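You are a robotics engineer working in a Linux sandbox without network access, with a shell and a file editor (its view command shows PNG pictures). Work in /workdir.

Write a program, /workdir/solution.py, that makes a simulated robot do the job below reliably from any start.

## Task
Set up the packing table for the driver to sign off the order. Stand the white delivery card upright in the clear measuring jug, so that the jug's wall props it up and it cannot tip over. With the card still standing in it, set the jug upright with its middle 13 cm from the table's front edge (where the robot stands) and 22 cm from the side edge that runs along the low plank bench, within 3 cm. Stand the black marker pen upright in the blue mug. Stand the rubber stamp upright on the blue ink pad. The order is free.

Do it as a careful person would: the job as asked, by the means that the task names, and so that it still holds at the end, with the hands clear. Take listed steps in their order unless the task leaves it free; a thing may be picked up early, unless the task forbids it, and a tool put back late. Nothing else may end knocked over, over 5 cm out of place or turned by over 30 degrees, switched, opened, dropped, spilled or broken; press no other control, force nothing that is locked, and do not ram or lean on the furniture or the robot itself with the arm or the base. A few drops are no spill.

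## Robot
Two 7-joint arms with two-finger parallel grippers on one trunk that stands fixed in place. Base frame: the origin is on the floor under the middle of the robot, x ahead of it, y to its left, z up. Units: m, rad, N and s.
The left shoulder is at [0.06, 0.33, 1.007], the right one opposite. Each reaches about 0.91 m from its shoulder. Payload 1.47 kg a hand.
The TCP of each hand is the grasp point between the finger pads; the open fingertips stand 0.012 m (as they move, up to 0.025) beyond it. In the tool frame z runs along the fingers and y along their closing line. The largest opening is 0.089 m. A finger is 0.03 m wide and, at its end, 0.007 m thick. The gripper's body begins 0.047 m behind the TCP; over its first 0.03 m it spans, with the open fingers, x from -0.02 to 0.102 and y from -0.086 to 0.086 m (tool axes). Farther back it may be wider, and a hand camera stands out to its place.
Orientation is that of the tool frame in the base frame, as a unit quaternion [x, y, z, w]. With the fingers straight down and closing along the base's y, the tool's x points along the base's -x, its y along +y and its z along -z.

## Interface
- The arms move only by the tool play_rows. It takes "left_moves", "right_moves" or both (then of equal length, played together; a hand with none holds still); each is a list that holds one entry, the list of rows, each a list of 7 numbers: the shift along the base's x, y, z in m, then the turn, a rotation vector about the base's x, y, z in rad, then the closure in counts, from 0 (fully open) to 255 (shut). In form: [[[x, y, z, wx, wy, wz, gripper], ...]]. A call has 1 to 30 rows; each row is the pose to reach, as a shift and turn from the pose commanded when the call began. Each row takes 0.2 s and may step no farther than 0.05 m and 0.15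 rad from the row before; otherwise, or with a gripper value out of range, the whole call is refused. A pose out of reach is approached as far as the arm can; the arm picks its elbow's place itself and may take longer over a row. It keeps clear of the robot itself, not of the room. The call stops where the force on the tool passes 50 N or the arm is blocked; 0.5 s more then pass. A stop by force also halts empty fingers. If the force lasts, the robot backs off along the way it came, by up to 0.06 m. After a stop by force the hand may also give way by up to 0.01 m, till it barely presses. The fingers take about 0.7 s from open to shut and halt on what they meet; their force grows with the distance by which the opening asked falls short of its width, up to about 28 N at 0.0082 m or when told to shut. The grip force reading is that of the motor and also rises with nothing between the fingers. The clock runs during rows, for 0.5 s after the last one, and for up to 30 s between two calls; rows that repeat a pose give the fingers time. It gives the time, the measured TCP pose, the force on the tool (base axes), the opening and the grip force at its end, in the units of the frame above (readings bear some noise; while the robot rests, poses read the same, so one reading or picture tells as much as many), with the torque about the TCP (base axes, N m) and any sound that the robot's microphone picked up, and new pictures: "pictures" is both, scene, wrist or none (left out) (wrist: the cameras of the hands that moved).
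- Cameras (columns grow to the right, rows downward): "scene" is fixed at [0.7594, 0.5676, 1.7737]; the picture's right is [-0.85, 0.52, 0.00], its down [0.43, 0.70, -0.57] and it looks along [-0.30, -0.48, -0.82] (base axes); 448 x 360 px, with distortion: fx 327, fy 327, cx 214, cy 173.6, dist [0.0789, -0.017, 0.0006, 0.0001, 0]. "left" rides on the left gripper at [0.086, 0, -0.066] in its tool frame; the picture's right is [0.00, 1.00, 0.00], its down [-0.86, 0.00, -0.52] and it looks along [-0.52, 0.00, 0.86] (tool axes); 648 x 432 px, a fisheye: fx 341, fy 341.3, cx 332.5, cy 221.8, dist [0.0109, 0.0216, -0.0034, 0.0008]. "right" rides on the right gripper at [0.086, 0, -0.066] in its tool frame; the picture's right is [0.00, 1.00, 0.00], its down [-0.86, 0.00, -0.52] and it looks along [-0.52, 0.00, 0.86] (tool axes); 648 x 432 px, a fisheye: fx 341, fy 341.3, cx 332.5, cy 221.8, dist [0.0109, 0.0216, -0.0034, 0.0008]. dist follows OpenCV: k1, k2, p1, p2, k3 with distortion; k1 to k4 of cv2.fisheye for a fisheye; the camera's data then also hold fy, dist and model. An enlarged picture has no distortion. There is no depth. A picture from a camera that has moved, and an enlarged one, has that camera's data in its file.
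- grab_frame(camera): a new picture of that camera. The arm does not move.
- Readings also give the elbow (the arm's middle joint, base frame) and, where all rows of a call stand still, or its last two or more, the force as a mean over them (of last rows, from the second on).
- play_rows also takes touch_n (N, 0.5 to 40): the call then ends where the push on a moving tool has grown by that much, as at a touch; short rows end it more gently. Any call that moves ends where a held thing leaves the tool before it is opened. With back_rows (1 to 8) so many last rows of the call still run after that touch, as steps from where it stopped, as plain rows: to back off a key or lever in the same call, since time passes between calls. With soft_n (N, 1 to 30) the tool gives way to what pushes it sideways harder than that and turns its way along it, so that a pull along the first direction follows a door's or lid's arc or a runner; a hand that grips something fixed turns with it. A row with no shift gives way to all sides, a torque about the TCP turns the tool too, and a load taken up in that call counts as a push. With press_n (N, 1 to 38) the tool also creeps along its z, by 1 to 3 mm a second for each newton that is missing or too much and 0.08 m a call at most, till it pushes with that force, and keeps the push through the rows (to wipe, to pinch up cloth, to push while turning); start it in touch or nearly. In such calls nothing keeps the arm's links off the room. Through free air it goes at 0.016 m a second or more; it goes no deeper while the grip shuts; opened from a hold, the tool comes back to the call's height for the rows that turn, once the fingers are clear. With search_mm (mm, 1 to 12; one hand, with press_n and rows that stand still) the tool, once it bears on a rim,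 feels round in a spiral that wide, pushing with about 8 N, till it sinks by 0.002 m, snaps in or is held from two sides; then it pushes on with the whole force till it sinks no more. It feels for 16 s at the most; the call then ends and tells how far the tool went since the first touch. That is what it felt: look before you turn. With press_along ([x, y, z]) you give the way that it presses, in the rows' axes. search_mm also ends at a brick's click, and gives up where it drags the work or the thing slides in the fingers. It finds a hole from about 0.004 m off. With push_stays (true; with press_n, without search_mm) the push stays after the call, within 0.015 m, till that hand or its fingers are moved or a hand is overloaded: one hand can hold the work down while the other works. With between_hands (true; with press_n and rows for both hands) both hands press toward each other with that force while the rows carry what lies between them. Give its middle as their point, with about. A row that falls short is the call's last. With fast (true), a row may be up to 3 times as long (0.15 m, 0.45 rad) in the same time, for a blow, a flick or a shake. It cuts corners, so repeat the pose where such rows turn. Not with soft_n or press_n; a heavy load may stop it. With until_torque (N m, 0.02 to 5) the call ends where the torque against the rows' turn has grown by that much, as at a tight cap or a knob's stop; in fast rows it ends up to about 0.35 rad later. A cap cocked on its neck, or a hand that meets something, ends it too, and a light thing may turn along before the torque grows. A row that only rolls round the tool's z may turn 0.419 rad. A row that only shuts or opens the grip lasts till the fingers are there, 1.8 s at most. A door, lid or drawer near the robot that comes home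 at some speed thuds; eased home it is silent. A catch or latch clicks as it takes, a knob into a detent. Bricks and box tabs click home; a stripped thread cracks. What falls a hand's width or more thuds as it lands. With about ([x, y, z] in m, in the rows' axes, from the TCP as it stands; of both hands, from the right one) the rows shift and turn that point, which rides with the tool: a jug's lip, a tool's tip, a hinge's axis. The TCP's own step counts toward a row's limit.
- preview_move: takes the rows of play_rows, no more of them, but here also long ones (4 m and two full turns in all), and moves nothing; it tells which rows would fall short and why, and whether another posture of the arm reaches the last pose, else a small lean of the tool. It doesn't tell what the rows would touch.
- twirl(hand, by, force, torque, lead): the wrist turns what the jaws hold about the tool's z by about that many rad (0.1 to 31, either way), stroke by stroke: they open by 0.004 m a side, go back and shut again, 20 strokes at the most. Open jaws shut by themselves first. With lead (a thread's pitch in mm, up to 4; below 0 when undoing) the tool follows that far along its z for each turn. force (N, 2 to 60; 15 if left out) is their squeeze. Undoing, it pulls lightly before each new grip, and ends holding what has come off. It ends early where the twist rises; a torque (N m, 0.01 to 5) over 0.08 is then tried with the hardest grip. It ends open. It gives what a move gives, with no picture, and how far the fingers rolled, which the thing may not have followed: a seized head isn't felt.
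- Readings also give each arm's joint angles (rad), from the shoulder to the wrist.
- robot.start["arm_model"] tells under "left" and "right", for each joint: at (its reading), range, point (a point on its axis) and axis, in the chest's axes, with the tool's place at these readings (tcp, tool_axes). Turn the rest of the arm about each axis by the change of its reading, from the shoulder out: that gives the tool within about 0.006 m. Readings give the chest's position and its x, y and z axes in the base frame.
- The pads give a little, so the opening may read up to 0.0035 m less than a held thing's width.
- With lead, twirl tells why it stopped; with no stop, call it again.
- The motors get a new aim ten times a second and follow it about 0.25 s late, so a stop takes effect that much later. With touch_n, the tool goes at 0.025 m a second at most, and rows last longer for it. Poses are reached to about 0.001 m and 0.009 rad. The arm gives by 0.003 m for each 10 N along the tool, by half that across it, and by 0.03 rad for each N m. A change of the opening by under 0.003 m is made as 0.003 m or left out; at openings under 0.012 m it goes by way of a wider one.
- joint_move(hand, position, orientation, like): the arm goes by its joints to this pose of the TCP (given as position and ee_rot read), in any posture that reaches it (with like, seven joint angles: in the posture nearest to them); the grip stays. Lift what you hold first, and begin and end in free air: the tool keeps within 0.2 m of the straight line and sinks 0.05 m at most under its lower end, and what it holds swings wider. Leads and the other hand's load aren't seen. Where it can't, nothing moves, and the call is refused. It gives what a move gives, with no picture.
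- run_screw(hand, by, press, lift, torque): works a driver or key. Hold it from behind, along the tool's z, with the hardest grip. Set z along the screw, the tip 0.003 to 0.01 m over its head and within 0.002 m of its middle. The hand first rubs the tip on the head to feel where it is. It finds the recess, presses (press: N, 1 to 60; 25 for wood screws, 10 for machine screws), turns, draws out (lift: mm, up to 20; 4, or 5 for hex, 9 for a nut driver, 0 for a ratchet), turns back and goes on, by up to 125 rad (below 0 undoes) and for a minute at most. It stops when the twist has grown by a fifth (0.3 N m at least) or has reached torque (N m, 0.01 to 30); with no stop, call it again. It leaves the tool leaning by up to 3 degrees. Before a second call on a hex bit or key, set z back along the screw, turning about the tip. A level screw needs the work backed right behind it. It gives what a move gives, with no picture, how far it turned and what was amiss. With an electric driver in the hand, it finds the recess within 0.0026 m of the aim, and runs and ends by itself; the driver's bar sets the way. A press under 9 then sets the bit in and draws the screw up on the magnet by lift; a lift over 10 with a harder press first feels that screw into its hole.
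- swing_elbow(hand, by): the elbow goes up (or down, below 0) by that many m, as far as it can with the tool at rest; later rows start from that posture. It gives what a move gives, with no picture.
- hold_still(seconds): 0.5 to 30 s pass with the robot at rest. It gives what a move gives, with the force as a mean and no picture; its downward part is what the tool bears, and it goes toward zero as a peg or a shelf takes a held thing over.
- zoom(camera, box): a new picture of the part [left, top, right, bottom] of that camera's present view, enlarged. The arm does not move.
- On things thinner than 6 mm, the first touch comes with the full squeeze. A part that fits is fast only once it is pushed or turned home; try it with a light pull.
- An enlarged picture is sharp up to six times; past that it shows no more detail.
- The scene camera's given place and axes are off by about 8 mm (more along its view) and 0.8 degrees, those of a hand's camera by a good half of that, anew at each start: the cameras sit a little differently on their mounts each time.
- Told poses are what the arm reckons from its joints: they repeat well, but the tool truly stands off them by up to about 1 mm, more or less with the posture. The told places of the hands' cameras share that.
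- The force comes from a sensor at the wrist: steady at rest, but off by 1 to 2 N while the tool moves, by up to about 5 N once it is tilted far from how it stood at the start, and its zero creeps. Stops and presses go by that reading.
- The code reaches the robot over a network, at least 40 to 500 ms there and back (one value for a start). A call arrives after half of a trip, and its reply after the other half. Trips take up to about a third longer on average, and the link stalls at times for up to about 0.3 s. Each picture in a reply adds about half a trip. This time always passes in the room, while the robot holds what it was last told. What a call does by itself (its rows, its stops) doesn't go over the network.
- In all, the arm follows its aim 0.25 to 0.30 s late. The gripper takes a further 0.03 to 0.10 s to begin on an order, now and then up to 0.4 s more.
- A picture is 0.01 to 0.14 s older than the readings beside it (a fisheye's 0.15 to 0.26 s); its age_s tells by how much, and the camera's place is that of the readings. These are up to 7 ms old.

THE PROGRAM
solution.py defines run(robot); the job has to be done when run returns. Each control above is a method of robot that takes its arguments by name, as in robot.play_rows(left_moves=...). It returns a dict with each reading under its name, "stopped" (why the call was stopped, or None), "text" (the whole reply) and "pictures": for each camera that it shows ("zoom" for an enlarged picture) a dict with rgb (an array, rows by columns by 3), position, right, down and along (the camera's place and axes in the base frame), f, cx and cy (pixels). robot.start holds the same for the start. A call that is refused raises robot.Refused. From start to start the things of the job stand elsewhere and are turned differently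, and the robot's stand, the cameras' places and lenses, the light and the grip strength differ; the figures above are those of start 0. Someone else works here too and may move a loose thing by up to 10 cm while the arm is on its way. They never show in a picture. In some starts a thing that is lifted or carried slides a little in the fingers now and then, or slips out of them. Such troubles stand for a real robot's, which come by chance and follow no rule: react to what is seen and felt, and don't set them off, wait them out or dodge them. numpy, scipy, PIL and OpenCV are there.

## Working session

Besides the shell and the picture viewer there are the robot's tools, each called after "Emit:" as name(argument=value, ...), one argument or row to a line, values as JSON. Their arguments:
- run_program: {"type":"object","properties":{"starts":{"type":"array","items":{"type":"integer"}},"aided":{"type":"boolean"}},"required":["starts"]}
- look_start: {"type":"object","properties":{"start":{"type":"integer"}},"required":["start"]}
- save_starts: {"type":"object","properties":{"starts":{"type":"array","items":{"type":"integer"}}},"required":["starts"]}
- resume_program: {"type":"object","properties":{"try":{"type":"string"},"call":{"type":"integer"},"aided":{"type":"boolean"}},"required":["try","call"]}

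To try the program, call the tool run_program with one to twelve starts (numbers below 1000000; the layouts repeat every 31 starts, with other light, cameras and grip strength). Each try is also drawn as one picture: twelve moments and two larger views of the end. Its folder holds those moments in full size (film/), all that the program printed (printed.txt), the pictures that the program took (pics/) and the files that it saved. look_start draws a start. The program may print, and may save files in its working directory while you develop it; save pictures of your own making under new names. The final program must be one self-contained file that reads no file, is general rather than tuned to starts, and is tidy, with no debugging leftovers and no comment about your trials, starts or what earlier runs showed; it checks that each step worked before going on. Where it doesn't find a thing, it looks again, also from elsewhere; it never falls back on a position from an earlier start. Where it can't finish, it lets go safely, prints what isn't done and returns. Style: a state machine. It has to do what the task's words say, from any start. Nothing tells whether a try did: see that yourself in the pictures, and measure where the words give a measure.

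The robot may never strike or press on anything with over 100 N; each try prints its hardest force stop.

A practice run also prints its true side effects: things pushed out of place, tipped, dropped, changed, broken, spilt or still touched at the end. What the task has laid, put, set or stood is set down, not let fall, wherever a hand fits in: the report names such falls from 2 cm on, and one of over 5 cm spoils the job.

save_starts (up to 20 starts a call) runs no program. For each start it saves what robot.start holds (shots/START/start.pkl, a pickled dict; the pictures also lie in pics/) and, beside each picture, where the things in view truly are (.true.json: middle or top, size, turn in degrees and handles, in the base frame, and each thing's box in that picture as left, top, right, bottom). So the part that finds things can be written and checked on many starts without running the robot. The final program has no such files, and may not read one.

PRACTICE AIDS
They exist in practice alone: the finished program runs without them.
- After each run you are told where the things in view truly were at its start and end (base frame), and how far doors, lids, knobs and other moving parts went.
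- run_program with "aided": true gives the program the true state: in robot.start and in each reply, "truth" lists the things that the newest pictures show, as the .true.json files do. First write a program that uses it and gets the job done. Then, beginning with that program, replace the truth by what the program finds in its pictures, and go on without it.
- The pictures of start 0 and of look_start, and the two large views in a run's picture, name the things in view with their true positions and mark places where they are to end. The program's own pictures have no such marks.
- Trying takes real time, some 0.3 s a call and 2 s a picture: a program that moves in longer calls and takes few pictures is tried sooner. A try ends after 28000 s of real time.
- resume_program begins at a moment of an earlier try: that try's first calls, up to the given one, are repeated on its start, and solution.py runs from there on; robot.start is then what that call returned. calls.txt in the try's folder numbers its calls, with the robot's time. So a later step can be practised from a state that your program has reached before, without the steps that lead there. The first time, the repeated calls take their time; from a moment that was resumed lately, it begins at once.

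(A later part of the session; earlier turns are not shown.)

```bash
cd /workdir && cat src/b_vision.py
```

```text
# ---------------------------------------------------------------------------------------------------- pictures

def pixels(lens, seen):
    """Where points given in a camera's frame fall in its picture."""
    x, y, z = seen[..., 0], seen[..., 1], seen[..., 2]
    if lens.get("model") == "fisheye":
        radius = np.hypot(x, y) + 1e-9
        angle = np.arctan2(radius, z)
        square, (k1, k2, k3, k4) = angle * angle, map(float, lens["dist"])
        scale = angle * (1 + square * (k1 + square * (k2 + square * (k3 + square * k4)))) / radius
    else:
        scale = 1 / np.maximum(z, 1e-3)
    return np.stack([lens["cx"] + lens["f"] * x * scale, lens["cy"] + lens.get("fy", lens["f"]) * y * scale], -1)


class View:
    """A hand camera's picture without distortion, as a pyramid of four layers: the logarithms of red, green and
    blue, and a weight that is zero wherever the picture ends or a hand hides the scene."""

    def __init__(self, picture, arm):
        self.arm = arm
        self.told = pose(picture["position"], np.column_stack([picture[key] for key in ("right", "down", "along")]))
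        self.lens = {key: float(picture[key]) for key in ("f", "cx", "cy")}
        colour = np.log(picture["rgb"].astype(np.float32) + 10)
        weight = np.ones(colour.shape[:2], np.float32)
        if picture.get("model") == "fisheye":
            self.lens.update(cx=480.0, cy=300.0)
            x, y = np.meshgrid(np.arange(-480, 480), np.arange(-300, 300))
            source = pixels(picture, np.dstack([x, y, np.full(x.shape, picture["f"])])).astype(np.float32)
            colour = cv2.remap(colour, source, None, cv2.INTER_LINEAR, borderMode=cv2.BORDER_REPLICATE)
            weight = cv2.remap(weight, source, None, cv2.INTER_NEAREST)
        for hand in (arm, arm.other):
            blade, linkage = finger_points(hand.width)
            knuckle = np.vstack([linkage, blade[blade[:, 2] == blade[:, 2].min()], [0, 0, -0.07]])
            parts = [part * [1, side, 1] for part in (blade, knuckle) for side in (1, -1)]
            for part in parts + ([] if hand is arm else [lattice([-0.04, -0.055, -0.2], [0.04, 0.055, -0.07])]):
                seen = placed(inv(self.pose) @ hand.pose, part)
                if seen[:, 2].min() > 0.01:
                    hull = cv2.convexHull(pixels(self.lens, seen).astype(np.int32))
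                    cv2.fillConvexPoly(weight, hull, 0)
                    cv2.polylines(weight, [hull], True, 0, 14)
        self.levels = [np.dstack([cv2.GaussianBlur(colour, (0, 0), 0.7), weight])]
        for _ in range(5):
            self.levels.append(cv2.pyrDown(self.levels[-1]))

    @property
    def pose(self):
        return self.told @ self.arm.mount

    def sample(self, seen, level=0):
        """The layers at rows of points given in the camera's frame."""
        spots = (pixels(self.lens, seen) / 2 ** level).astype(np.float32)
        return cv2.remap(self.levels[level], spots, None, cv2.INTER_LINEAR)


def calibrate(views, table):
    """Corrects the mounts of the cameras so that the table's grain falls on the same places in all the views."""
    step = 0.00125
    x, y = np.meshgrid(np.arange(0.0, 0.32, step), np.arange(0.0, 1.3, step))
    top = placed(table, np.dstack([x, y, 0 * x]))
    grains, masks = [], []
    for view in views:
        layers = view.sample(placed(inv(view.pose), top))
        grey = layers[..., :3].mean(-1)
        grain = cv2.GaussianBlur(grey, (0, 0), 1) - cv2.GaussianBlur(grey, (0, 0), 6)
        grain /= np.sqrt(cv2.GaussianBlur(grain * grain, (0, 0), 8)) + 0.01
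        grains.append(np.clip(128 + 45 * grain, 0, 255).astype(np.uint8))
        masks.append(cv2.erode((layers[..., 3] > 0.99).astype(np.uint8), np.ones((31, 31))))
    matches = []
    for a, b in combinations(range(len(views)), 2):
        here = cv2.goodFeaturesToTrack(grains[a], 150, 0.05, 12, mask=masks[a] & masks[b], blockSize=15)
        if here is None:
            continue
        there = cv2.calcOpticalFlowPyrLK(grains[a], grains[b], here, None, winSize=(25, 25), maxLevel=2)[0]
        alike = [cv2.matchTemplate(cv2.getRectSubPix(grains[b], (25, 25), q), cv2.getRectSubPix(grains[a], (25, 25), p),
                                   cv2.TM_CCOEFF_NORMED)[0, 0] > 0.75
                 for p, q in zip(here[:, 0].tolist(), there[:, 0].tolist())]
        matches.append([(views[i], placed(inv(views[i].pose) @ table, np.pad(spots[alike, 0] * step, ((0, 0), (0, 1)))))
                        for i, spots in ((a, here), (b, there))])
    arms = list(dict.fromkeys(view.arm for view in views))

    def on_top(view, rays):
        eye = inv(table) @ view.pose
        rays = rays @ eye[:3, :3].T
        return eye[:2, 3] - rays[:, :2] / rays[:, 2:] * eye[2, 3]

    def misfits(numbers):
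        for arm, (shift, twist) in zip(arms, numbers.reshape(-1, 2, 3)):
            arm.mount = pose(0.004 * shift, turn(0.007 * twist))
        return np.concatenate([0.7 * numbers] + [(on_top(*a) - on_top(*b)).ravel() / 0.0007 for a, b in matches])

    numbers = least_squares(misfits, np.zeros(6 * len(arms)), loss="soft_l1").x
    misfits(least_squares(misfits, numbers, loss="cauchy").x)


# ---------------------------------------------------------------------------------------------------- outlines

EDGE = np.dtype([("point", "f4", 3), ("along", "f4", 3), ("outward", "f4", 3), ("face", "f4", 3), ("radius", "f4"),
                 ("corner", "f4"), ("tint", "f4", 3), ("profile", "f4", 3)])
# Weights of the colours just inside an edge, on it and just outside.
STEP, STRIPE, SOLID = (1, 0, -1), (-0.5, 1, -0.5), (0, 1, 0)
# How a colour differs from what lies around it, as weights of the logarithms of red, green and blue.
PALE, WHITE, BLACK, BLUE, GLAZE = (0, 0, 3), (1, 1, 1), (-4, 0, 0), (-2, 0, 3), (-4, 0, 4)
WOOD, GLASS, HAZE, TABLE = (0, 6, -1), (-9, 0, 17), (-10, 0, 14), (8, -4, -2)


def edge(start, end, tint, count, outward=None, face=(0, 0, 0), radius=0.0, corner=0.0, profile=STEP):
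    """Samples of a straight edge, with the thing to its left as seen from above unless outward says otherwise.

    With a radius it is one side of a cylinder or ball round that line. An edge on a face shows only while the face
    is turned to the camera, and that of a box (corner 0.7) only while it is part of the silhouette.
    """
    span = np.subtract(end, start)
    outward = unit(np.cross(span, UP) * (not radius) if outward is None else outward)
    return np.array([(start + span * (i + 0.5) / count, unit(span), outward, unit(face), radius, corner, tint, profile)
                     for i in range(count)], EDGE)


def path(corners, tint, count=1, **options):
    return np.concatenate([edge(a, b, tint, count, **options) for a, b in zip(corners, corners[1:])])


def rectangle(centre, length, width, tint, count):
    corners = np.array([[1, 1, 0], [-1, 1, 0], [-1, -1, 0], [1, -1, 0], [1, 1, 0]]) * [length / 2, width / 2, 0]
    return path(corners + centre, tint, count)


def circle(radius, height, tint, count):
    corners = ring(radius / np.cos(pi / count), height, count)
    return path([*corners, corners[0]], tint)


def band(x, radius, tint, outward):
    """A change of colour round a cylinder that lies along the x axis."""
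    corners = ring(radius, x, 14)[:, ::-1]
    return np.concatenate([edge(a, b, tint, 1, (outward, 0, 0), (a + b) * [0, 1, 1])
                           for a, b in zip(corners, np.roll(corners, 1, 0))])


def rod(start, end, radius, tint, count):
    return np.concatenate([edge(a, b, tint, count, radius=radius) for a, b in ((start, end), (end, start))])


def ball(centre, radius, tint):
    return np.concatenate([rod(centre - 1e-4 * way, centre + 1e-4 * way, radius, tint, 1)
                           for way in np.vstack([ring(1, 0, 8)[:4], ring(1, 1, 4)])])


def box(low, high, tint, counts):
    edges = []
    for axis, signs in product(range(3), product([1, -1], repeat=2)):
        outward = np.insert(signs, axis, 0)
        start, end = np.where(outward > 0, high, low), np.where(outward < 0, low, high)
        edges.append(edge(start, end, tint, counts[axis], outward, corner=0.707))
    return np.concatenate(edges)


def jug_outline():
    angles = np.linspace(0, 2 * pi, 57)
    radii = np.interp(np.abs(angles - pi), radians([0, 7, 19, 32]), [0.0715, 0.07, 0.062, JUG_RIM])
    handle = np.array([[0.063, -0.011, 0.136], [0.097, -0.011, 0.13], [0.097, 0.011, 0.13], [0.063, 0.011, 0.136]])
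    rim = radii[:, None] * heading(angles) + JUG_HEIGHT * UP
    return [path(rim, GLASS, profile=STRIPE), path(rim[::2] * [1.02, 1.02, 1], HAZE),
            circle(JUG_BASE - 0.002, JUG_FLOOR, HAZE, 24), path(handle, HAZE, 4)]


def pen_outline():
    barrel, cap, tip = np.outer([*PEN_BARREL, PEN_LENGTH / 2], [1, 0, 0])
    return [rod(barrel, cap, PEN_RADIUS - 0.0005, PALE, 7), rod(cap, tip, PEN_RADIUS, BLACK, 7),
            band(cap[0], PEN_RADIUS, WHITE, 1), band(barrel[0], PEN_RADIUS, WHITE, -1)]


def mug_outline():
    handle = np.array([[0.048, 0, 0.082], [0.059, 0, 0.078], [0.067, 0, 0.067], [0.07, 0, 0.052]])
    return [circle(MUG_RADIUS - 0.0003, MUG_HEIGHT, WHITE, 24), rod(0.015 * UP, 0.085 * UP, MUG_RADIUS, BLUE, 3),
            path(handle, GLAZE, radius=0.006), path(handle[::-1], GLAZE, radius=0.006),
            path(handle, GLAZE, 2, profile=SOLID)]


OUTLINES = {name: np.concatenate(parts) for name, parts in {
    "table": [edge((0, 1.2, 0), (0.003, 0.07, 0), TABLE, 50), edge((0.006, 0.06, 0), (0.03, 0.04, 0), TABLE, 5),
              edge((0.04, 0.037, 0), (0.25, 0.002, 0), TABLE, 30)],
    "card": [rectangle(0, CARD_LENGTH, CARD_WIDTH, PALE, 8)],
    "jug": jug_outline(),
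    "pen": pen_outline(),
    "mug": mug_outline(),
    "stamp": [box((-0.03, -0.0145, 0.005), (0.03, 0.0145, 0.0165), WOOD, (6, 4, 2)),
              ball(KNOB_HEIGHT * UP, KNOB_RADIUS - 0.001, WOOD)],
    "pad": [rectangle(0, PAD_LENGTH, PAD_WIDTH, BLUE, 7), rectangle((0, PAD_LID, -0.007), 0.11, PAD_LID, HAZE, 3)],
}.items()}
# The hue that most of a thing's outline has to show on its inside: the logarithms of green / red and blue / green.
HUES = {"stamp": (-0.24, -0.41)}
FINEST_REACH = 0.0012
LEVEL, SPACE = [np.eye(3)], [np.roll(np.eye(3), axis, 1) for axis in range(3)]    # planes to move a fit in
STRAY_COST = 12     # loss of agreement for each metre between a fit and the pose that was expected


def agreement(name, views, poses, reach):
    """How well a thing's outline at each of the poses agrees with the pictures; 1 at best. The colours are compared
    at the distance reach to either side of each edge."""
    edges = OUTLINES[name]
    total, shown, wanted = np.zeros((3, len(poses)))
    for view in views:
        local = (inv(view.pose) @ poses).astype(np.float32)
        centres = placed(local, [edges["point"].mean(0)])[:, 0]
        chosen = np.flatnonzero(centres[:, 2] > 0.5 * norm(centres, axis=1))
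        for batch in (chosen[i:i + 500] for i in range(0, len(chosen), 500)):
            axes, points = local[batch, :3, :3], placed(local[batch], edges["point"])
            rays = points @ axes
            sideways = np.cross(rays, edges["along"])
            sideways /= np.sqrt(np.einsum("pek,pek->pe", sideways, sideways))[..., None] + 1e-9
            facing = np.einsum("pek,ek->pe", sideways, edges["outward"])
            showing = (np.abs(facing) >= edges["corner"]) & (np.einsum("pek,ek->pe", rays, edges["face"]) <= 0)
            sideways = np.where(facing[..., None] < 0, -sideways, sideways) @ axes.swapaxes(1, 2)
            pixel = float(np.median(points[..., ::5, 2].clip(0.03))) / view.lens["f"]
            level, span = int(np.clip(np.log2(reach / pixel / 1.5), 0, 5)), max(float(reach), 2.2 * pixel)
            layers = np.array([view.sample(points + sideways * (edges["radius"][:, None] + side * span), level)
                               for side in (-1, 0, 1)])
            contrast = np.einsum("spek,sek->pe", layers[..., :3], edges["profile"].T[..., None] * edges["tint"])
            weight = layers[..., 3].min(0) * showing
            match = np.tanh(contrast)
            if name in HUES:
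                alike = norm(np.diff(layers[0, ..., :3]) - HUES[name], axis=-1) < 0.2
                match *= np.minimum(1, (alike * weight).sum(1) / (0.55 * weight.sum(1) + 1e-6))[:, None]
            total[batch] += (weight * match).sum(1)
            shown[batch] += weight.sum(1)
            wanted[batch] = showing.sum(1)
    return total / np.maximum(shown, 0.6 * wanted + 1e-6)


def fit(name, views, guesses, reach, planes=LEVEL, expected=None):
    """The pose that agrees best with the pictures, and its agreement.

    One guess has to be right to within the reach; the guesses may come in rows of which only the best one counts.
    They are shifted and turned in the x-y plane of each of the given sets of axes, in ever smaller steps. Where a
    pose is expected, straying from it costs a little.
    """
    edges = OUTLINES[name]
    middle = edges["point"].mean(0)
    extent = norm(edges["point"] - middle, axis=1).mean()
    moves = np.array(list(product([0, -1, 1], repeat=3))).T

    def best(options, reach, count):
        scores = agreement(name, views, options.reshape(-1, 4, 4), reach).reshape(options.shape[:2])
        if expected is not None:
            scores -= STRAY_COST * norm(placed(options - expected, edges["point"][::6]), axis=-1).mean(-1)
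        rows = np.argsort(-scores.max(1))[:count]
        return options[rows, scores.argmax(1)[rows]]

    poses = best(np.reshape(guesses, (len(guesses), -1, 4, 4)), reach, 40)
    for step, plane in product(reach * 0.7 * 0.75 ** np.arange(np.log(0.0002 / reach) / np.log(0.75)), planes):
        frames = np.array([pose(place, plane) for place in placed(poses, [middle])[:, 0]])[:, None]
        options = frames @ planar(*moves * [[step], [step], [step / extent]]) @ inv(frames) @ poses[:, None]
        poses = best(options, max(1.5 * step, FINEST_REACH), 1 + int(0.75 * len(poses)))
    return poses[0], agreement(name, views, poses[:1], FINEST_REACH)[0]
```

```bash
cd /workdir && cat src/c_arm.py && sed -n 1,330p src/d_job.py
```

```text
# -------------------------------------------------------------------------------------------------------- arms

ARRIVAL, ROUGH_ARRIVAL = 0.006, 0.08     # how near to its goal a hand has to come: to work, and to take a picture


class Arm:
    """One arm: its kinematics, its moves and its camera."""

    def __init__(self, robot, side, room):
        self.robot, self.side, self.room = robot, side, room
        model, chest = robot.start["arm_model"][side], np.array(robot.start["chest position"])
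        self.zero, self.limits = np.array(model["at"]), np.array(model["range"])
        self.points, self.axes = np.array(model["point"]) + chest, unit(model["axis"])
        self.tool = pose(model["tcp"] + chest, Rotation.from_matrix(np.transpose(model["tool_axes"])).as_matrix())
        self.shoulder = self.points[1]
        self.stretch = norm(self.points[3] - self.shoulder) + norm(self.points[5] - self.points[3])
        self.other = None            # the other arm
        self.mount = np.eye(4)       # the camera's true pose in its told frame
        self.opening = OPEN          # as commanded
        self.load = None             # the name of what the hand holds
        self.hold = None             # the load's pose in the tool frame
        self.origin = None           # the tool pose at which the load was taken
        self.read(robot.start)

    def read(self, reply):
        self.pose = pose(reply[self.side + "_position"], Rotation.from_quat(reply[self.side + "_ee_rot"]).as_matrix())
        self.width = reply[self.side + "_gripper_width"]

    def is_at(self, goal, tolerance):
        shift, angle = apart(self.pose, goal)
        return max(shift, 0.12 * angle) < tolerance

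    def forward(self, joints):
        """Tool poses, joint places and joint axes for rows of joint angles."""
        chain = np.tile(np.eye(4), (len(joints), 1, 1))
        places, axes = np.zeros((2, len(joints), 7, 3))
        for i in range(7):
            places[:, i] = chain[:, :3, :3] @ self.points[i] + chain[:, :3, 3]
            axes[:, i] = chain[:, :3, :3] @ self.axes[i]
            chain[:, :3, :3] = chain[:, :3, :3] @ turn(np.outer(joints[:, i] - self.zero[i], self.axes[i]))
            chain[:, :3, 3] = places[:, i] - chain[:, :3, :3] @ self.points[i]
        return chain @ self.tool, places, axes

    def solve(self, poses):
        """Elbow-up joint angles for an array of poses, and the slack (rad) that is left to the joints at each."""
        shape, goals = np.shape(poses)[:-2], np.reshape(poses, (-1, 4, 4))
        wrist = goals[:, :3, 3] - 0.25 * goals[:, :3, 2] - self.shoulder
        joints = np.tile([0, 0.4, 0, 1.6, 0, 1.2, 0], (len(goals), 1))
        joints[:, 0] = bearing(wrist.T) * self.axes[0, 2]
        free = [0, 1, 3, 4, 5]
        for _ in range(22):
            tool, places, axes = self.forward(joints)
            miss = np.hstack([goals[:, :3, 3] - tool[:, :3, 3], 0.2 * (goals[:, :3, 2] - tool[:, :3, 2])])
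            slopes = np.dstack([np.cross(axes, tool[:, None, :3, 3] - places),
                                0.2 * np.cross(axes, tool[:, None, :3, 2])])[:, free]
            step = np.linalg.solve(slopes @ slopes.swapaxes(1, 2) + 2e-4 * np.eye(5), slopes @ miss[..., None])[..., 0]
            joints[:, free] += step / np.maximum(1, np.abs(step).max(1, keepdims=True) / 0.3)
            joints[:, 5] = np.maximum(joints[:, 5], 0.05)
        tool, places, axes = self.forward(joints)
        has, wants = tool[:, :3, 0], goals[:, :3, 0]
        joints[:, 6] = np.arctan2((np.cross(has, wants) * axes[:, 6]).sum(1), (has * wants).sum(1))
        slack = np.min([(joints - self.limits[:, 0]).min(1), (self.limits[:, 1] - joints).min(1), joints[:, 5],
                        15 * (self.stretch - norm(places[:, 5] - self.shoulder, axis=1))], axis=0)
        slack[norm(miss, axis=1) > 0.002] = -1
        return joints.reshape(*shape, 7), slack.reshape(shape)

    def slack(self, ways):
        """The least slack along each way (a series of poses); below zero where the wrist would have to flip."""
        joints, slack = self.solve(ways)
        flips = (np.abs(np.diff(joints, axis=1)) > 2.5).any((1, 2))
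        return np.where(flips, -1, slack.min(1))

    def play(self, poses, **options):
        """Runs the poses as rows. Returns whether the robot stopped them early."""
        poses, closure = list(poses), 255 * (1 - self.opening / OPEN)
        while poses:
            rows = []
            while poses and len(rows) < 30 and (not rows or norm(rows[-1][3:6]) < 2.6):
                goal = poses.pop(0)
                rows.append([*(goal[:3, 3] - self.pose[:3, 3]), *turn_between(self.pose, goal), closure])
            reply = self.robot.play_rows(**{self.side + "_moves": [np.array(rows).tolist()]}, **options)
            self.read(reply)
            if self.load and self.width < 0.4 * GRIP_WIDTHS[self.load][0]:
                name, self.load = self.load, None
                self.room.note_fall(name, self.pose @ self.hold)
                raise Setback(f"the {name} slipped out of the fingers")
            if reply["stopped"] or (poses and not self.is_at(goal, 0.008)):
                return True
        return False

    def glide(self, *poses, speed=1.0, settle=2, **options):
        """Goes through the poses, easing in and out. Returns whether the robot stopped early."""
        way = [self.pose, *poses]
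        lengths = [max(shift / 0.042, angle / 0.13, 1e-6) / speed for shift, angle in map(apart, way, way[1:])]
        count = int(np.ceil(sum(lengths))) + 2
        pace = np.minimum(3, np.minimum(np.arange(count) + 1, count - np.arange(count)))
        marks = np.interp(np.cumsum(pace) / pace.sum() * sum(lengths), np.cumsum([0] + lengths), range(len(way)))
        legs = np.minimum(marks.astype(int), len(way) - 2)
        rows = [blend(way[leg], way[leg + 1], mark - leg) for leg, mark in zip(legs, marks)]
        return self.play(rows + [way[-1]] * settle, **options)

    def move(self, *poses, tolerance=ARRIVAL, **options):
        """Goes through the poses and makes sure that the hand has arrived."""
        stopped = self.glide(*poses, **options)
        if not self.is_at(poses[-1], tolerance):
            raise Setback(f"the {self.side} hand " + ("met something" if stopped else "fell short"))

    def lower(self, depth, force=2.0):
        """Goes slowly down until the hand feels a touch. Returns whether it did."""
        return self.glide(shifted(self.pose, -UP * depth), speed=0.07, settle=0, touch_n=force)

    def grip(self, opening):
        self.opening = opening
        self.play([self.pose] * 2)

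    def view(self, target=None, radius=None):
        """A picture from the hand's camera: the whole of it, or the part within a radius of a target, enlarged."""
        if target is None:
            return View(self.robot.grab_frame(camera=self.side)["pictures"][self.side], self)
        whole = self.robot.start["pictures"][self.side]
        eye = self.pose @ pose(CAMERA_PLACE, turn([0, -CAMERA_PITCH, 0]) @ turn(UP * pi / 2))
        seen = placed(inv(eye), target)
        middle, half = pixels(whole, seen), whole["f"] * np.arctan(radius / norm(seen))
        box = np.clip([middle - half, middle + half], 0, whole["rgb"].shape[1::-1])
        reply = self.robot.zoom(camera=self.side, box=box.round().astype(int).ravel().tolist())
        return View(reply["pictures"]["zoom"], self)

    def find_load(self, views):
        """Measures how the load has slid and turned between the pads. Returns whether it was seen."""
        pads = self.pose @ pose(axes=turn([pi / 2, 0, 0]))
        x, y = lattice([-0.024, -0.024], [0.024, 0.024], 0.006).T[..., None]
        expected = self.pose @ self.hold
        guesses = pads @ planar(x, y, radians(range(-32, 33, 4))) @ inv(pads) @ expected
        planes = [pads[:3, :3]] + [np.roll(self.pose[:3, :3], -1, 1)] * (self.load == "stamp")    # a knob can roll
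        found, score = fit(self.load, views, guesses, 0.004, planes, expected)
        if score > 0.3:
            self.hold = inv(self.pose) @ found
        return score > 0.3


# -------------------------------------------------------------------------------------------------------- room

# The solid parts of each thing as upright prisms: the two ends of a line in its frame, a radius and a height.
PRISMS = {
    "card": [((-0.035, 0), (0.035, 0), 0.044, 0.001)],
    "jug": [((0, 0), (0, 0), JUG_RIM, JUG_HEIGHT), ((JUG_RIM + 0.012, 0), (0.091, 0), 0.012, JUG_HEIGHT - 0.006)],
    "pen": [((-0.06, 0), (0.06, 0), 0.011, 0.011)],
    "mug": [((0, 0), (0, 0), MUG_RADIUS, MUG_HEIGHT), ((MUG_RADIUS + 0.008, 0), (0.07, 0), 0.008, MUG_HEIGHT - 0.005)],
    "stamp": [((0, 0), (0, 0), KNOB_RADIUS, KNOB_HEIGHT + KNOB_RADIUS), ((-0.02, 0), (0.02, 0), 0.019, STAMP_BLOCK[2])],
    "pad": [((-0.025, 0), (0.025, 0), 0.04, 0.002), ((-0.025, PAD_LID), (0.025, PAD_LID), 0.04, 0.002)],
}
# Points on the things that get carried, and the least and greatest opening at which the fingers hold them.
BODIES = {
    "card": lattice([-CARD_LENGTH / 2, -CARD_WIDTH / 2, 0], [CARD_LENGTH / 2, CARD_WIDTH / 2, 0], 0.026),
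    "jug": np.vstack([ring(JUG_BASE, 0), ring(JUG_RIM, JUG_HEIGHT / 2), ring(JUG_RIM, JUG_HEIGHT), [[0.1, 0, 0.04]]]),
    "pen": lattice([-PEN_LENGTH / 2, -0.007, -0.007], [PEN_LENGTH / 2, 0.007, 0.007], 0.025),
    "stamp": lattice([-0.031, -0.016, 0], [0.031, 0.016, STAMP_BLOCK[2]]),
}
GRIP_WIDTHS = {"card": (0.001, 0.005), "jug": (0.014, 0.028), "pen": (0.012, 0.024), "stamp": (0.024, 0.036)}

# How each thing is searched for: the reach of the search, the turns to try and the least agreement of a find.
SEARCHES = {
    "card": (0.012, range(0, 180, 15), 0.75),
    "jug": (0.005, [0], 0.45),
    "pen": (0.008, range(0, 360, 20), 0.66),
    "mug": (0.007, [0], 0.62),
    "stamp": (0.007, range(0, 360, 30), 0.52),
    "pad": (0.012, range(0, 360, 20), 0.68),
}
FAR_ALLOWANCE = 0.08     # less will do in a search of the whole work area, which a closer look follows
# The least agreement where a thing is looked at again from close by, past the fingers.
CLOSE_LOOKS = {"card": 0.68, "jug": 0.42, "pen": 0.3, "stamp": 0.32, "pad": 0.55}
# Points about which a find is turned, to tell the pen's cap from its tail and the ink from the lid.
PIVOTS = {"pen": [(0, 0, 0), (np.mean(PEN_BARREL), 0, 0)], "pad": [(0, 0, 0), (0, PAD_LID / 2, 0)]}
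# The ways in which each thing can rest on the table; a fallen stamp lies on a side or on an end of its block.
RESTS = {
    "card": [pose(UP * CARD_THICKNESS / 2)],
    "jug": [pose()],
    "pen": [pose(UP * PEN_RADIUS)],
    "mug": [pose()],
    "stamp": [pose(), pose([0, 0.039, 0.016], turn([pi / 2, 0, 0])), pose([-0.03, 0, 0.034], turn([0, 1.87, 0]))],
    "pad": [pose(UP * PAD_HEIGHT)],
}
# What stands in a vessel: the vessel, the height of its floor, the thing's length and the turns that put either of
# its ends down.
STANDS = {"card": ("jug", JUG_FLOOR, CARD_LENGTH, [0]), "pen": ("mug", MUG_FLOOR, PEN_LENGTH, [0, pi])}


class Room:
    """Where the table and the things on it were last seen."""

    def __init__(self):
        self.table = None
        self.things = {}

    def on_table(self, x, y, angle=0.0, height=0.0):
        return shifted(self.table @ planar(x, y, angle), UP * height)

    def spot(self, place):
        """A place in the table's frame."""
        return placed(inv(self.table), place)

    def over_pad(self, places, inset=0.0):
        if "pad" not in self.things:
            return False
        offsets = np.abs(placed(inv(self.things["pad"]), places)[..., :2])
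        return (offsets < np.array([PAD_LENGTH, PAD_WIDTH]) / 2 - inset).all(-1)

    def stamp_stands_on_pad(self):
        stamp = self.things["stamp"]
        return stamp[2, 2] > 0.9 and self.over_pad(placed(stamp, BODIES["stamp"]), -0.003).all()

    def find_table(self, views):
        """Fits the front edge and the edge along the bench. Returns whether they were seen."""
        if self.table is None:
            x, y = lattice([0.3, -0.85], [0.75, -0.35], 0.02).T[..., None]
            guesses = pose(UP * TABLE_HEIGHT) @ planar(x, y, np.linspace(-0.15, 0.15, 9))
        else:
            guesses = self.table @ planar(*lattice([-0.04, -0.04], [0.04, 0.04], 0.01).T, 0)
        table, score = fit("table", views, guesses, 0.012)
        if score > 0.5:
            self.table = table
        return score > 0.5

    def note(self, name, found, score, least):
        if score > least:
            self.things[name] = found
        return score > least

    def note_fall(self, name, held):
        """Until it is seen again, a thing that slipped is taken to rest right under where it was held."""
        local = inv(self.table) @ held
        self.things[name] = self.on_table(*local[:2, 3], bearing(local[:3, 0])) @ RESTS[name][0]

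    def find(self, name, views, centre=None, radius=0.13):
        """Searches round a place, or all over the work area, for a thing at rest. Returns whether it was seen."""
        reach, turns, least = SEARCHES[name]
        area = WORK_AREA if centre is None else np.maximum(0, self.spot(centre)[:2] + [[-radius], [radius]])
        x, y = lattice(*area, 1.6 * reach).T[..., None]
        grounds = self.table @ planar(x, y, radians(turns))
        if name == "stamp":
            grounds[..., 2, 3] += PAD_HEIGHT * self.over_pad(grounds[..., :3, 3])
        finds = [fit(name, views, grounds @ rest, reach) for rest in RESTS[name]]
        found = max(finds, key=lambda find: find[1] + 0.1 * find[0][2, 2])[0]
        spun = np.concatenate([planar(x, y, radians(range(0, 360, 6))) @ planar(-x, -y, 0) @ found
                               for x, y, _ in placed(found, PIVOTS.get(name, [(0, 0, 0)]))])
        return self.note(name, *fit(name, views, spun, 0.003), least - FAR_ALLOWANCE * (centre is None))

    def find_near(self, name, views):
        """Refines the pose of a thing that should be where it was: on its ground, or in space if there are several
        views. Returns whether it was seen there."""
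        before = self.things[name]
        guesses = [shifted(before, shift) for shift in lattice([-0.01, -0.01, 0], [0.01, 0.01, 0], 0.004)]
        planes = SPACE if len(views) > 1 else LEVEL
        return self.note(name, *fit(name, views, guesses, 0.004, planes, before), CLOSE_LOOKS[name])

    def find_inside(self, name, views):
        """Searches for the card leaning in the jug or the pen in the mug. Returns whether it was seen there."""
        vessel, floor, length, ends = STANDS[name]
        guesses = [[leaning(self.things[vessel], offset, azimuth, lean, floor, length) @ planar(0, 0, end)
                    for offset in np.linspace(-0.024, 0.024, 7)]
                   for azimuth, lean, end in product(radians(range(0, 360, 12)), radians(range(2, 33, 5)), ends)]
        found, score = fit(name, views, [fit(name, views, guesses, 0.005)[0]], 0.003, SPACE)
        within = norm(found[:2, 3] - self.things[vessel][:2, 3]) < 0.04
        return self.note(name, found, score * within, 0.4)

    def table_gap(self, points):
        """The least distance of each set of points from the table, the stock on it and the crates on the bench."""
        x, y, z = np.moveaxis(placed(inv(self.table), points), -1, 0)
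        top = np.maximum(-x, z)
        stock = np.maximum(STOCK_LINE - x, z - STOCK_HEIGHT)
        crates = np.maximum(np.maximum(-x, y), z - 0.12)
        return np.minimum(top, np.minimum(stock, crates)).min(-1)

    def things_gap(self, points, skip=(), hollow=None):
        """The least distance of each set of points from the things; the hollow one counts by its wall alone."""
        gap = np.ones(points.shape[:-2])
        for name, where in self.things.items():
            if name in skip:
                continue
            upright = where[2, 2] > 0.9
            local = placed(inv(where), points) if upright else points - where[:3, 3]
            for index, (start, end, radius, height) in enumerate(PRISMS[name] if upright else []):
                span, offset = np.subtract(end, start), local[..., :2] - start
                along = np.clip(offset @ span / (span @ span + 1e-9), 0, 1)
                beside = norm(offset - along[..., None] * span, axis=-1) - radius
                if name == hollow and index == 0:
                    beside = np.abs(beside + 0.002) - 0.002
                gap = np.minimum(gap, np.maximum(beside, local[..., 2] - height).min(-1))
            if not upright:
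                body = placed(where, BODIES[name][::3]) - where[:3, 3]
                gap = np.minimum(gap, norm(local[..., None, :] - body, axis=-1).min((-1, -2)) - 0.015)
        return gap

    def hand_gap(self, poses, opening, skip=(), hollow=None):
        """The clearance of the hand along each way; only its blades may come down to the table."""
        blades, rest = (placed(np.asarray(poses), part) for part in hand_points(opening))
        gap = self.things_gap(np.concatenate([blades, rest], -2), skip, hollow)
        return np.minimum(gap, self.table_gap(rest)).min(-1)

    def hidden(self, poses):
        """For each tool pose, whether the mug hides what lies at the fingertips from the hand's camera."""
        sight = placed(poses, np.linspace(CAMERA_PLACE, [0, 0, 0.04], 10))
        return self.things_gap(sight, set(self.things) - {"mug"}) < 0.012


def best_plan(slack, gap, cost, least_gap=0.004):
    """The index of the plan with the most slack and clearance for its cost; None if no plan will do."""
    merit = np.minimum(slack, 0.5) + 25 * np.minimum(gap, 0.025) - np.asarray(cost)
    merit[(slack < 0.1) | (gap < least_gap)] = -np.inf
    return int(merit.argmax()) if np.isfinite(merit).any() else None


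def leaning(vessel, foot_offset, azimuth, lean, floor, length, spin=0.0):
    """The pose of a card or pen with its -x end on a vessel's floor, leaning toward the azimuth."""
    axes = turn(UP * azimuth) @ turn([0, lean - pi / 2, 0]) @ turn([spin, 0, 0])
    return pose(vessel[:3, 3] + foot_offset * heading(azimuth) + floor * UP + axes[:, 0] * length / 2, axes)


# --------------------------------------------------------------------------------------------------------- job

class State(Enum):
    FIND_TABLE = auto()
    SURVEY = auto()
    CHOOSE = auto()
    SLIDE_CARD = auto()
    PICK_CARD = auto()
    STAND_CARD = auto()
    RIGHT_CARD = auto()
    PICK_JUG = auto()
    SET_JUG = auto()
    PICK_STAMP = auto()
    SET_STAMP = auto()
    RIGHT_STAMP = auto()
    PICK_PEN = auto()
    STAND_PEN = auto()
    CHECK = auto()
    RECOVER = auto()
    RELEASE = auto()
    INSPECT = auto()
    RETIRE = auto()
    REPORT = auto()


# The four parts of the job in the order of work: the state that begins each, and what it asks for.
TASKS = {
    "card": (State.SLIDE_CARD, "the delivery card standing in the jug"),
    "jug": (State.PICK_JUG, "the jug at its place"),
    "stamp": (State.PICK_STAMP, "the stamp standing on the ink pad"),
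    "pen": (State.PICK_PEN, "the marker pen standing in the mug"),
}
# Where a setback leads from the states that do not hand over to RECOVER.
FALLBACKS = {State.FIND_TABLE: State.REPORT, State.SURVEY: State.SURVEY, State.RECOVER: State.RELEASE,
             State.RELEASE: State.CHOOSE, State.RETIRE: State.REPORT}
ATTEMPTS, ATTEMPTS_IN_A_ROW = 12, 4
CARD_ANGLE, CARD_INSET = radians(-10), 0.021    # how the card is to lie over the front edge, in the table's frame
CARD_BITE = 0.021                               # how far the fingertips reach onto the card
PEN_BITE = 0.052                                # how far from the pen's middle they take hold of it
CARD_LEAN = radians(22)                         # the most that the card is left to lean in the jug


class Job:
    """The state machine. Each state is the method of its name, which returns the next state or raises a Setback."""

    def __init__(self, robot):
        self.robot = robot
        self.room = Room()
        self.left, self.right = Arm(robot, "left", self.room), Arm(robot, "right", self.room)
        self.left.other, self.right.other = self.right, self.left
        self.first_views = [View(robot.start["pictures"][arm.side], arm) for arm in (self.left, self.right)]
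        self.task, self.arm, self.goal = None, self.right, None
        self.done, self.inspected, self.attempts = set(), set(), dict.fromkeys(TASKS, 0)
        self.surveys = self.strokes = 0

    def run(self):
        state = State.FIND_TABLE
        while state:
            try:
                state = getattr(self, state.name.lower())()
            except (Setback, self.robot.Refused) as trouble:
                print(f"{state.name}: {trouble}")
                state = FALLBACKS.get(state, State.RECOVER)

    # ---- getting about

    def neighbour_gap(self, arm, points):
        """The least distance of each set of points from the other hand and what it holds."""
        other = arm.other
        spine = lattice([0.02, 0, -0.3], [0.02, 0, 0.1 if other.load else 0], 0.05)
        return norm(points[..., None, :] - placed(other.pose, spine), axis=-1).min((-1, -2)) - 0.08

    def clearance(self, arm, ways, load_weight=1):
        """The least distance of the hand and its load from everything else along each way."""
        room = self.room
        hand = placed(ways, np.vstack(hand_points(arm.opening)))
        gaps = [room.things_gap(hand), room.table_gap(hand), self.neighbour_gap(arm, hand[..., ::4, :])]
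        if arm.load:
            load = placed(ways @ arm.hold, BODIES[arm.load])
            gaps += [load_weight * room.things_gap(load), load_weight * room.table_gap(load)]
        return np.min(gaps, axis=(0, 2))

    def travel(self, arm, goal, tolerance=ARRIVAL):
        """Takes the hand to the goal, no higher than it takes to keep it and its load clear of everything.

        The way is straight for a load that has to stay level; otherwise it follows the joints.
        """
        level = arm.load in ("jug", "stamp") and (arm.pose @ arm.hold)[2, 2] > 0.9
        lifts = np.array(list(product([0, 0.025, 0.05, 0.08, 0.12, 0.165], [0, 0.025, 0.06, 0.12])))
        ends = np.array([[shifted(arm.pose, UP * a), shifted(goal, UP * b)] for a, b in lifts])
        if level:
            ways = np.array([line(a, b, 14) for a, b in ends])
        else:
            joints = arm.solve(ends)[0]
            ways = np.array([arm.forward(np.linspace(a, b, 14))[0] for a, b in joints])
            ways[:, 0], ways[:, -1] = ends[:, 0], ends[:, 1]
        gap = self.clearance(arm, ways, 3 if level else 1)
        slack = np.where(lifts[:, 0] > 0, arm.slack(ways), arm.slack(ways[:, 1:]))
        index = best_plan(slack + 0.08, gap - 0.005, 1.5 * lifts.sum(1), least_gap=0.0)
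        if index is None:
            raise Setback(f"no clear way for the {arm.side} hand")
        arm.move(*ways[index], goal, tolerance=tolerance, speed=0.35 if level else 0.6 if arm.load else 1.0)

    def park(self, arm):
        side = np.sign(arm.shoulder[1])
        goal = pose(arm.shoulder + [0.27, 0.1 * side, 0.14], aim(0.3 * side, 0.4))
        if norm(arm.pose[:3, 3] - goal[:3, 3]) > 0.02:
            self.travel(arm, goal)

    def work_with(self, arm):
        self.arm = arm
        self.park(arm.other)

    def nearest_arm(self, *names):
        return min(self.left, self.right,
                   key=lambda arm: max(norm(self.room.things[name][:3, 3] - arm.shoulder) for name in names))

    # ---- looking

    def face(self, arm, target, distance, azimuths, slants):
        """Points the hand's camera at a target, toward one of the azimuths and slanted from straight down."""
        options = list(product(azimuths, slants, [distance, distance + 0.05]))
        poses = []
        for azimuth, slant, length in options:
            axes = aim(azimuth, CAMERA_PITCH + slant - radians(8))
            poses.append([pose(target - length * aim(azimuth, slant)[:, 2] - axes @ CAMERA_PLACE, axes)])
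        poses = np.array(poses)
        costs = [0.25 * abs(azimuth - azimuths[0]) + 0.6 * abs(slant - slants[0]) + 2 * length
                 for azimuth, slant, length in options]
        index = best_plan(arm.slack(poses), self.clearance(arm, poses) - 0.02, costs)
        if index is None:
            raise Setback(f"the {arm.side} camera cannot be brought into place")
        self.travel(arm, poses[index, 0], ROUGH_ARRIVAL)

    def look_down(self, arm, target, distance=0.28, swing=0.0, slant=0.0):
        """Brings the camera over a target, as nearly straight above it as the arm allows."""
        azimuth = bearing(target - arm.shoulder) + swing
        self.face(arm, target, distance, azimuth + radians([0, -25, 25, -50, 50]),
                  slant + radians([0, 10, 20, 30, 40]))

    def sweep(self, swing=0.0):
        """Pictures of the whole work area from both hands."""
        views = []
        for arm, places in ((self.right, (0.12, 0.37, 0.62)), (self.left, (0.68, 0.9, 1.1))):
            self.work_with(arm)
            if arm.load:
                continue
            arm.opening = OPEN
            for y, twist in zip(places, (-0.5, 0.0, 0.5)):
```

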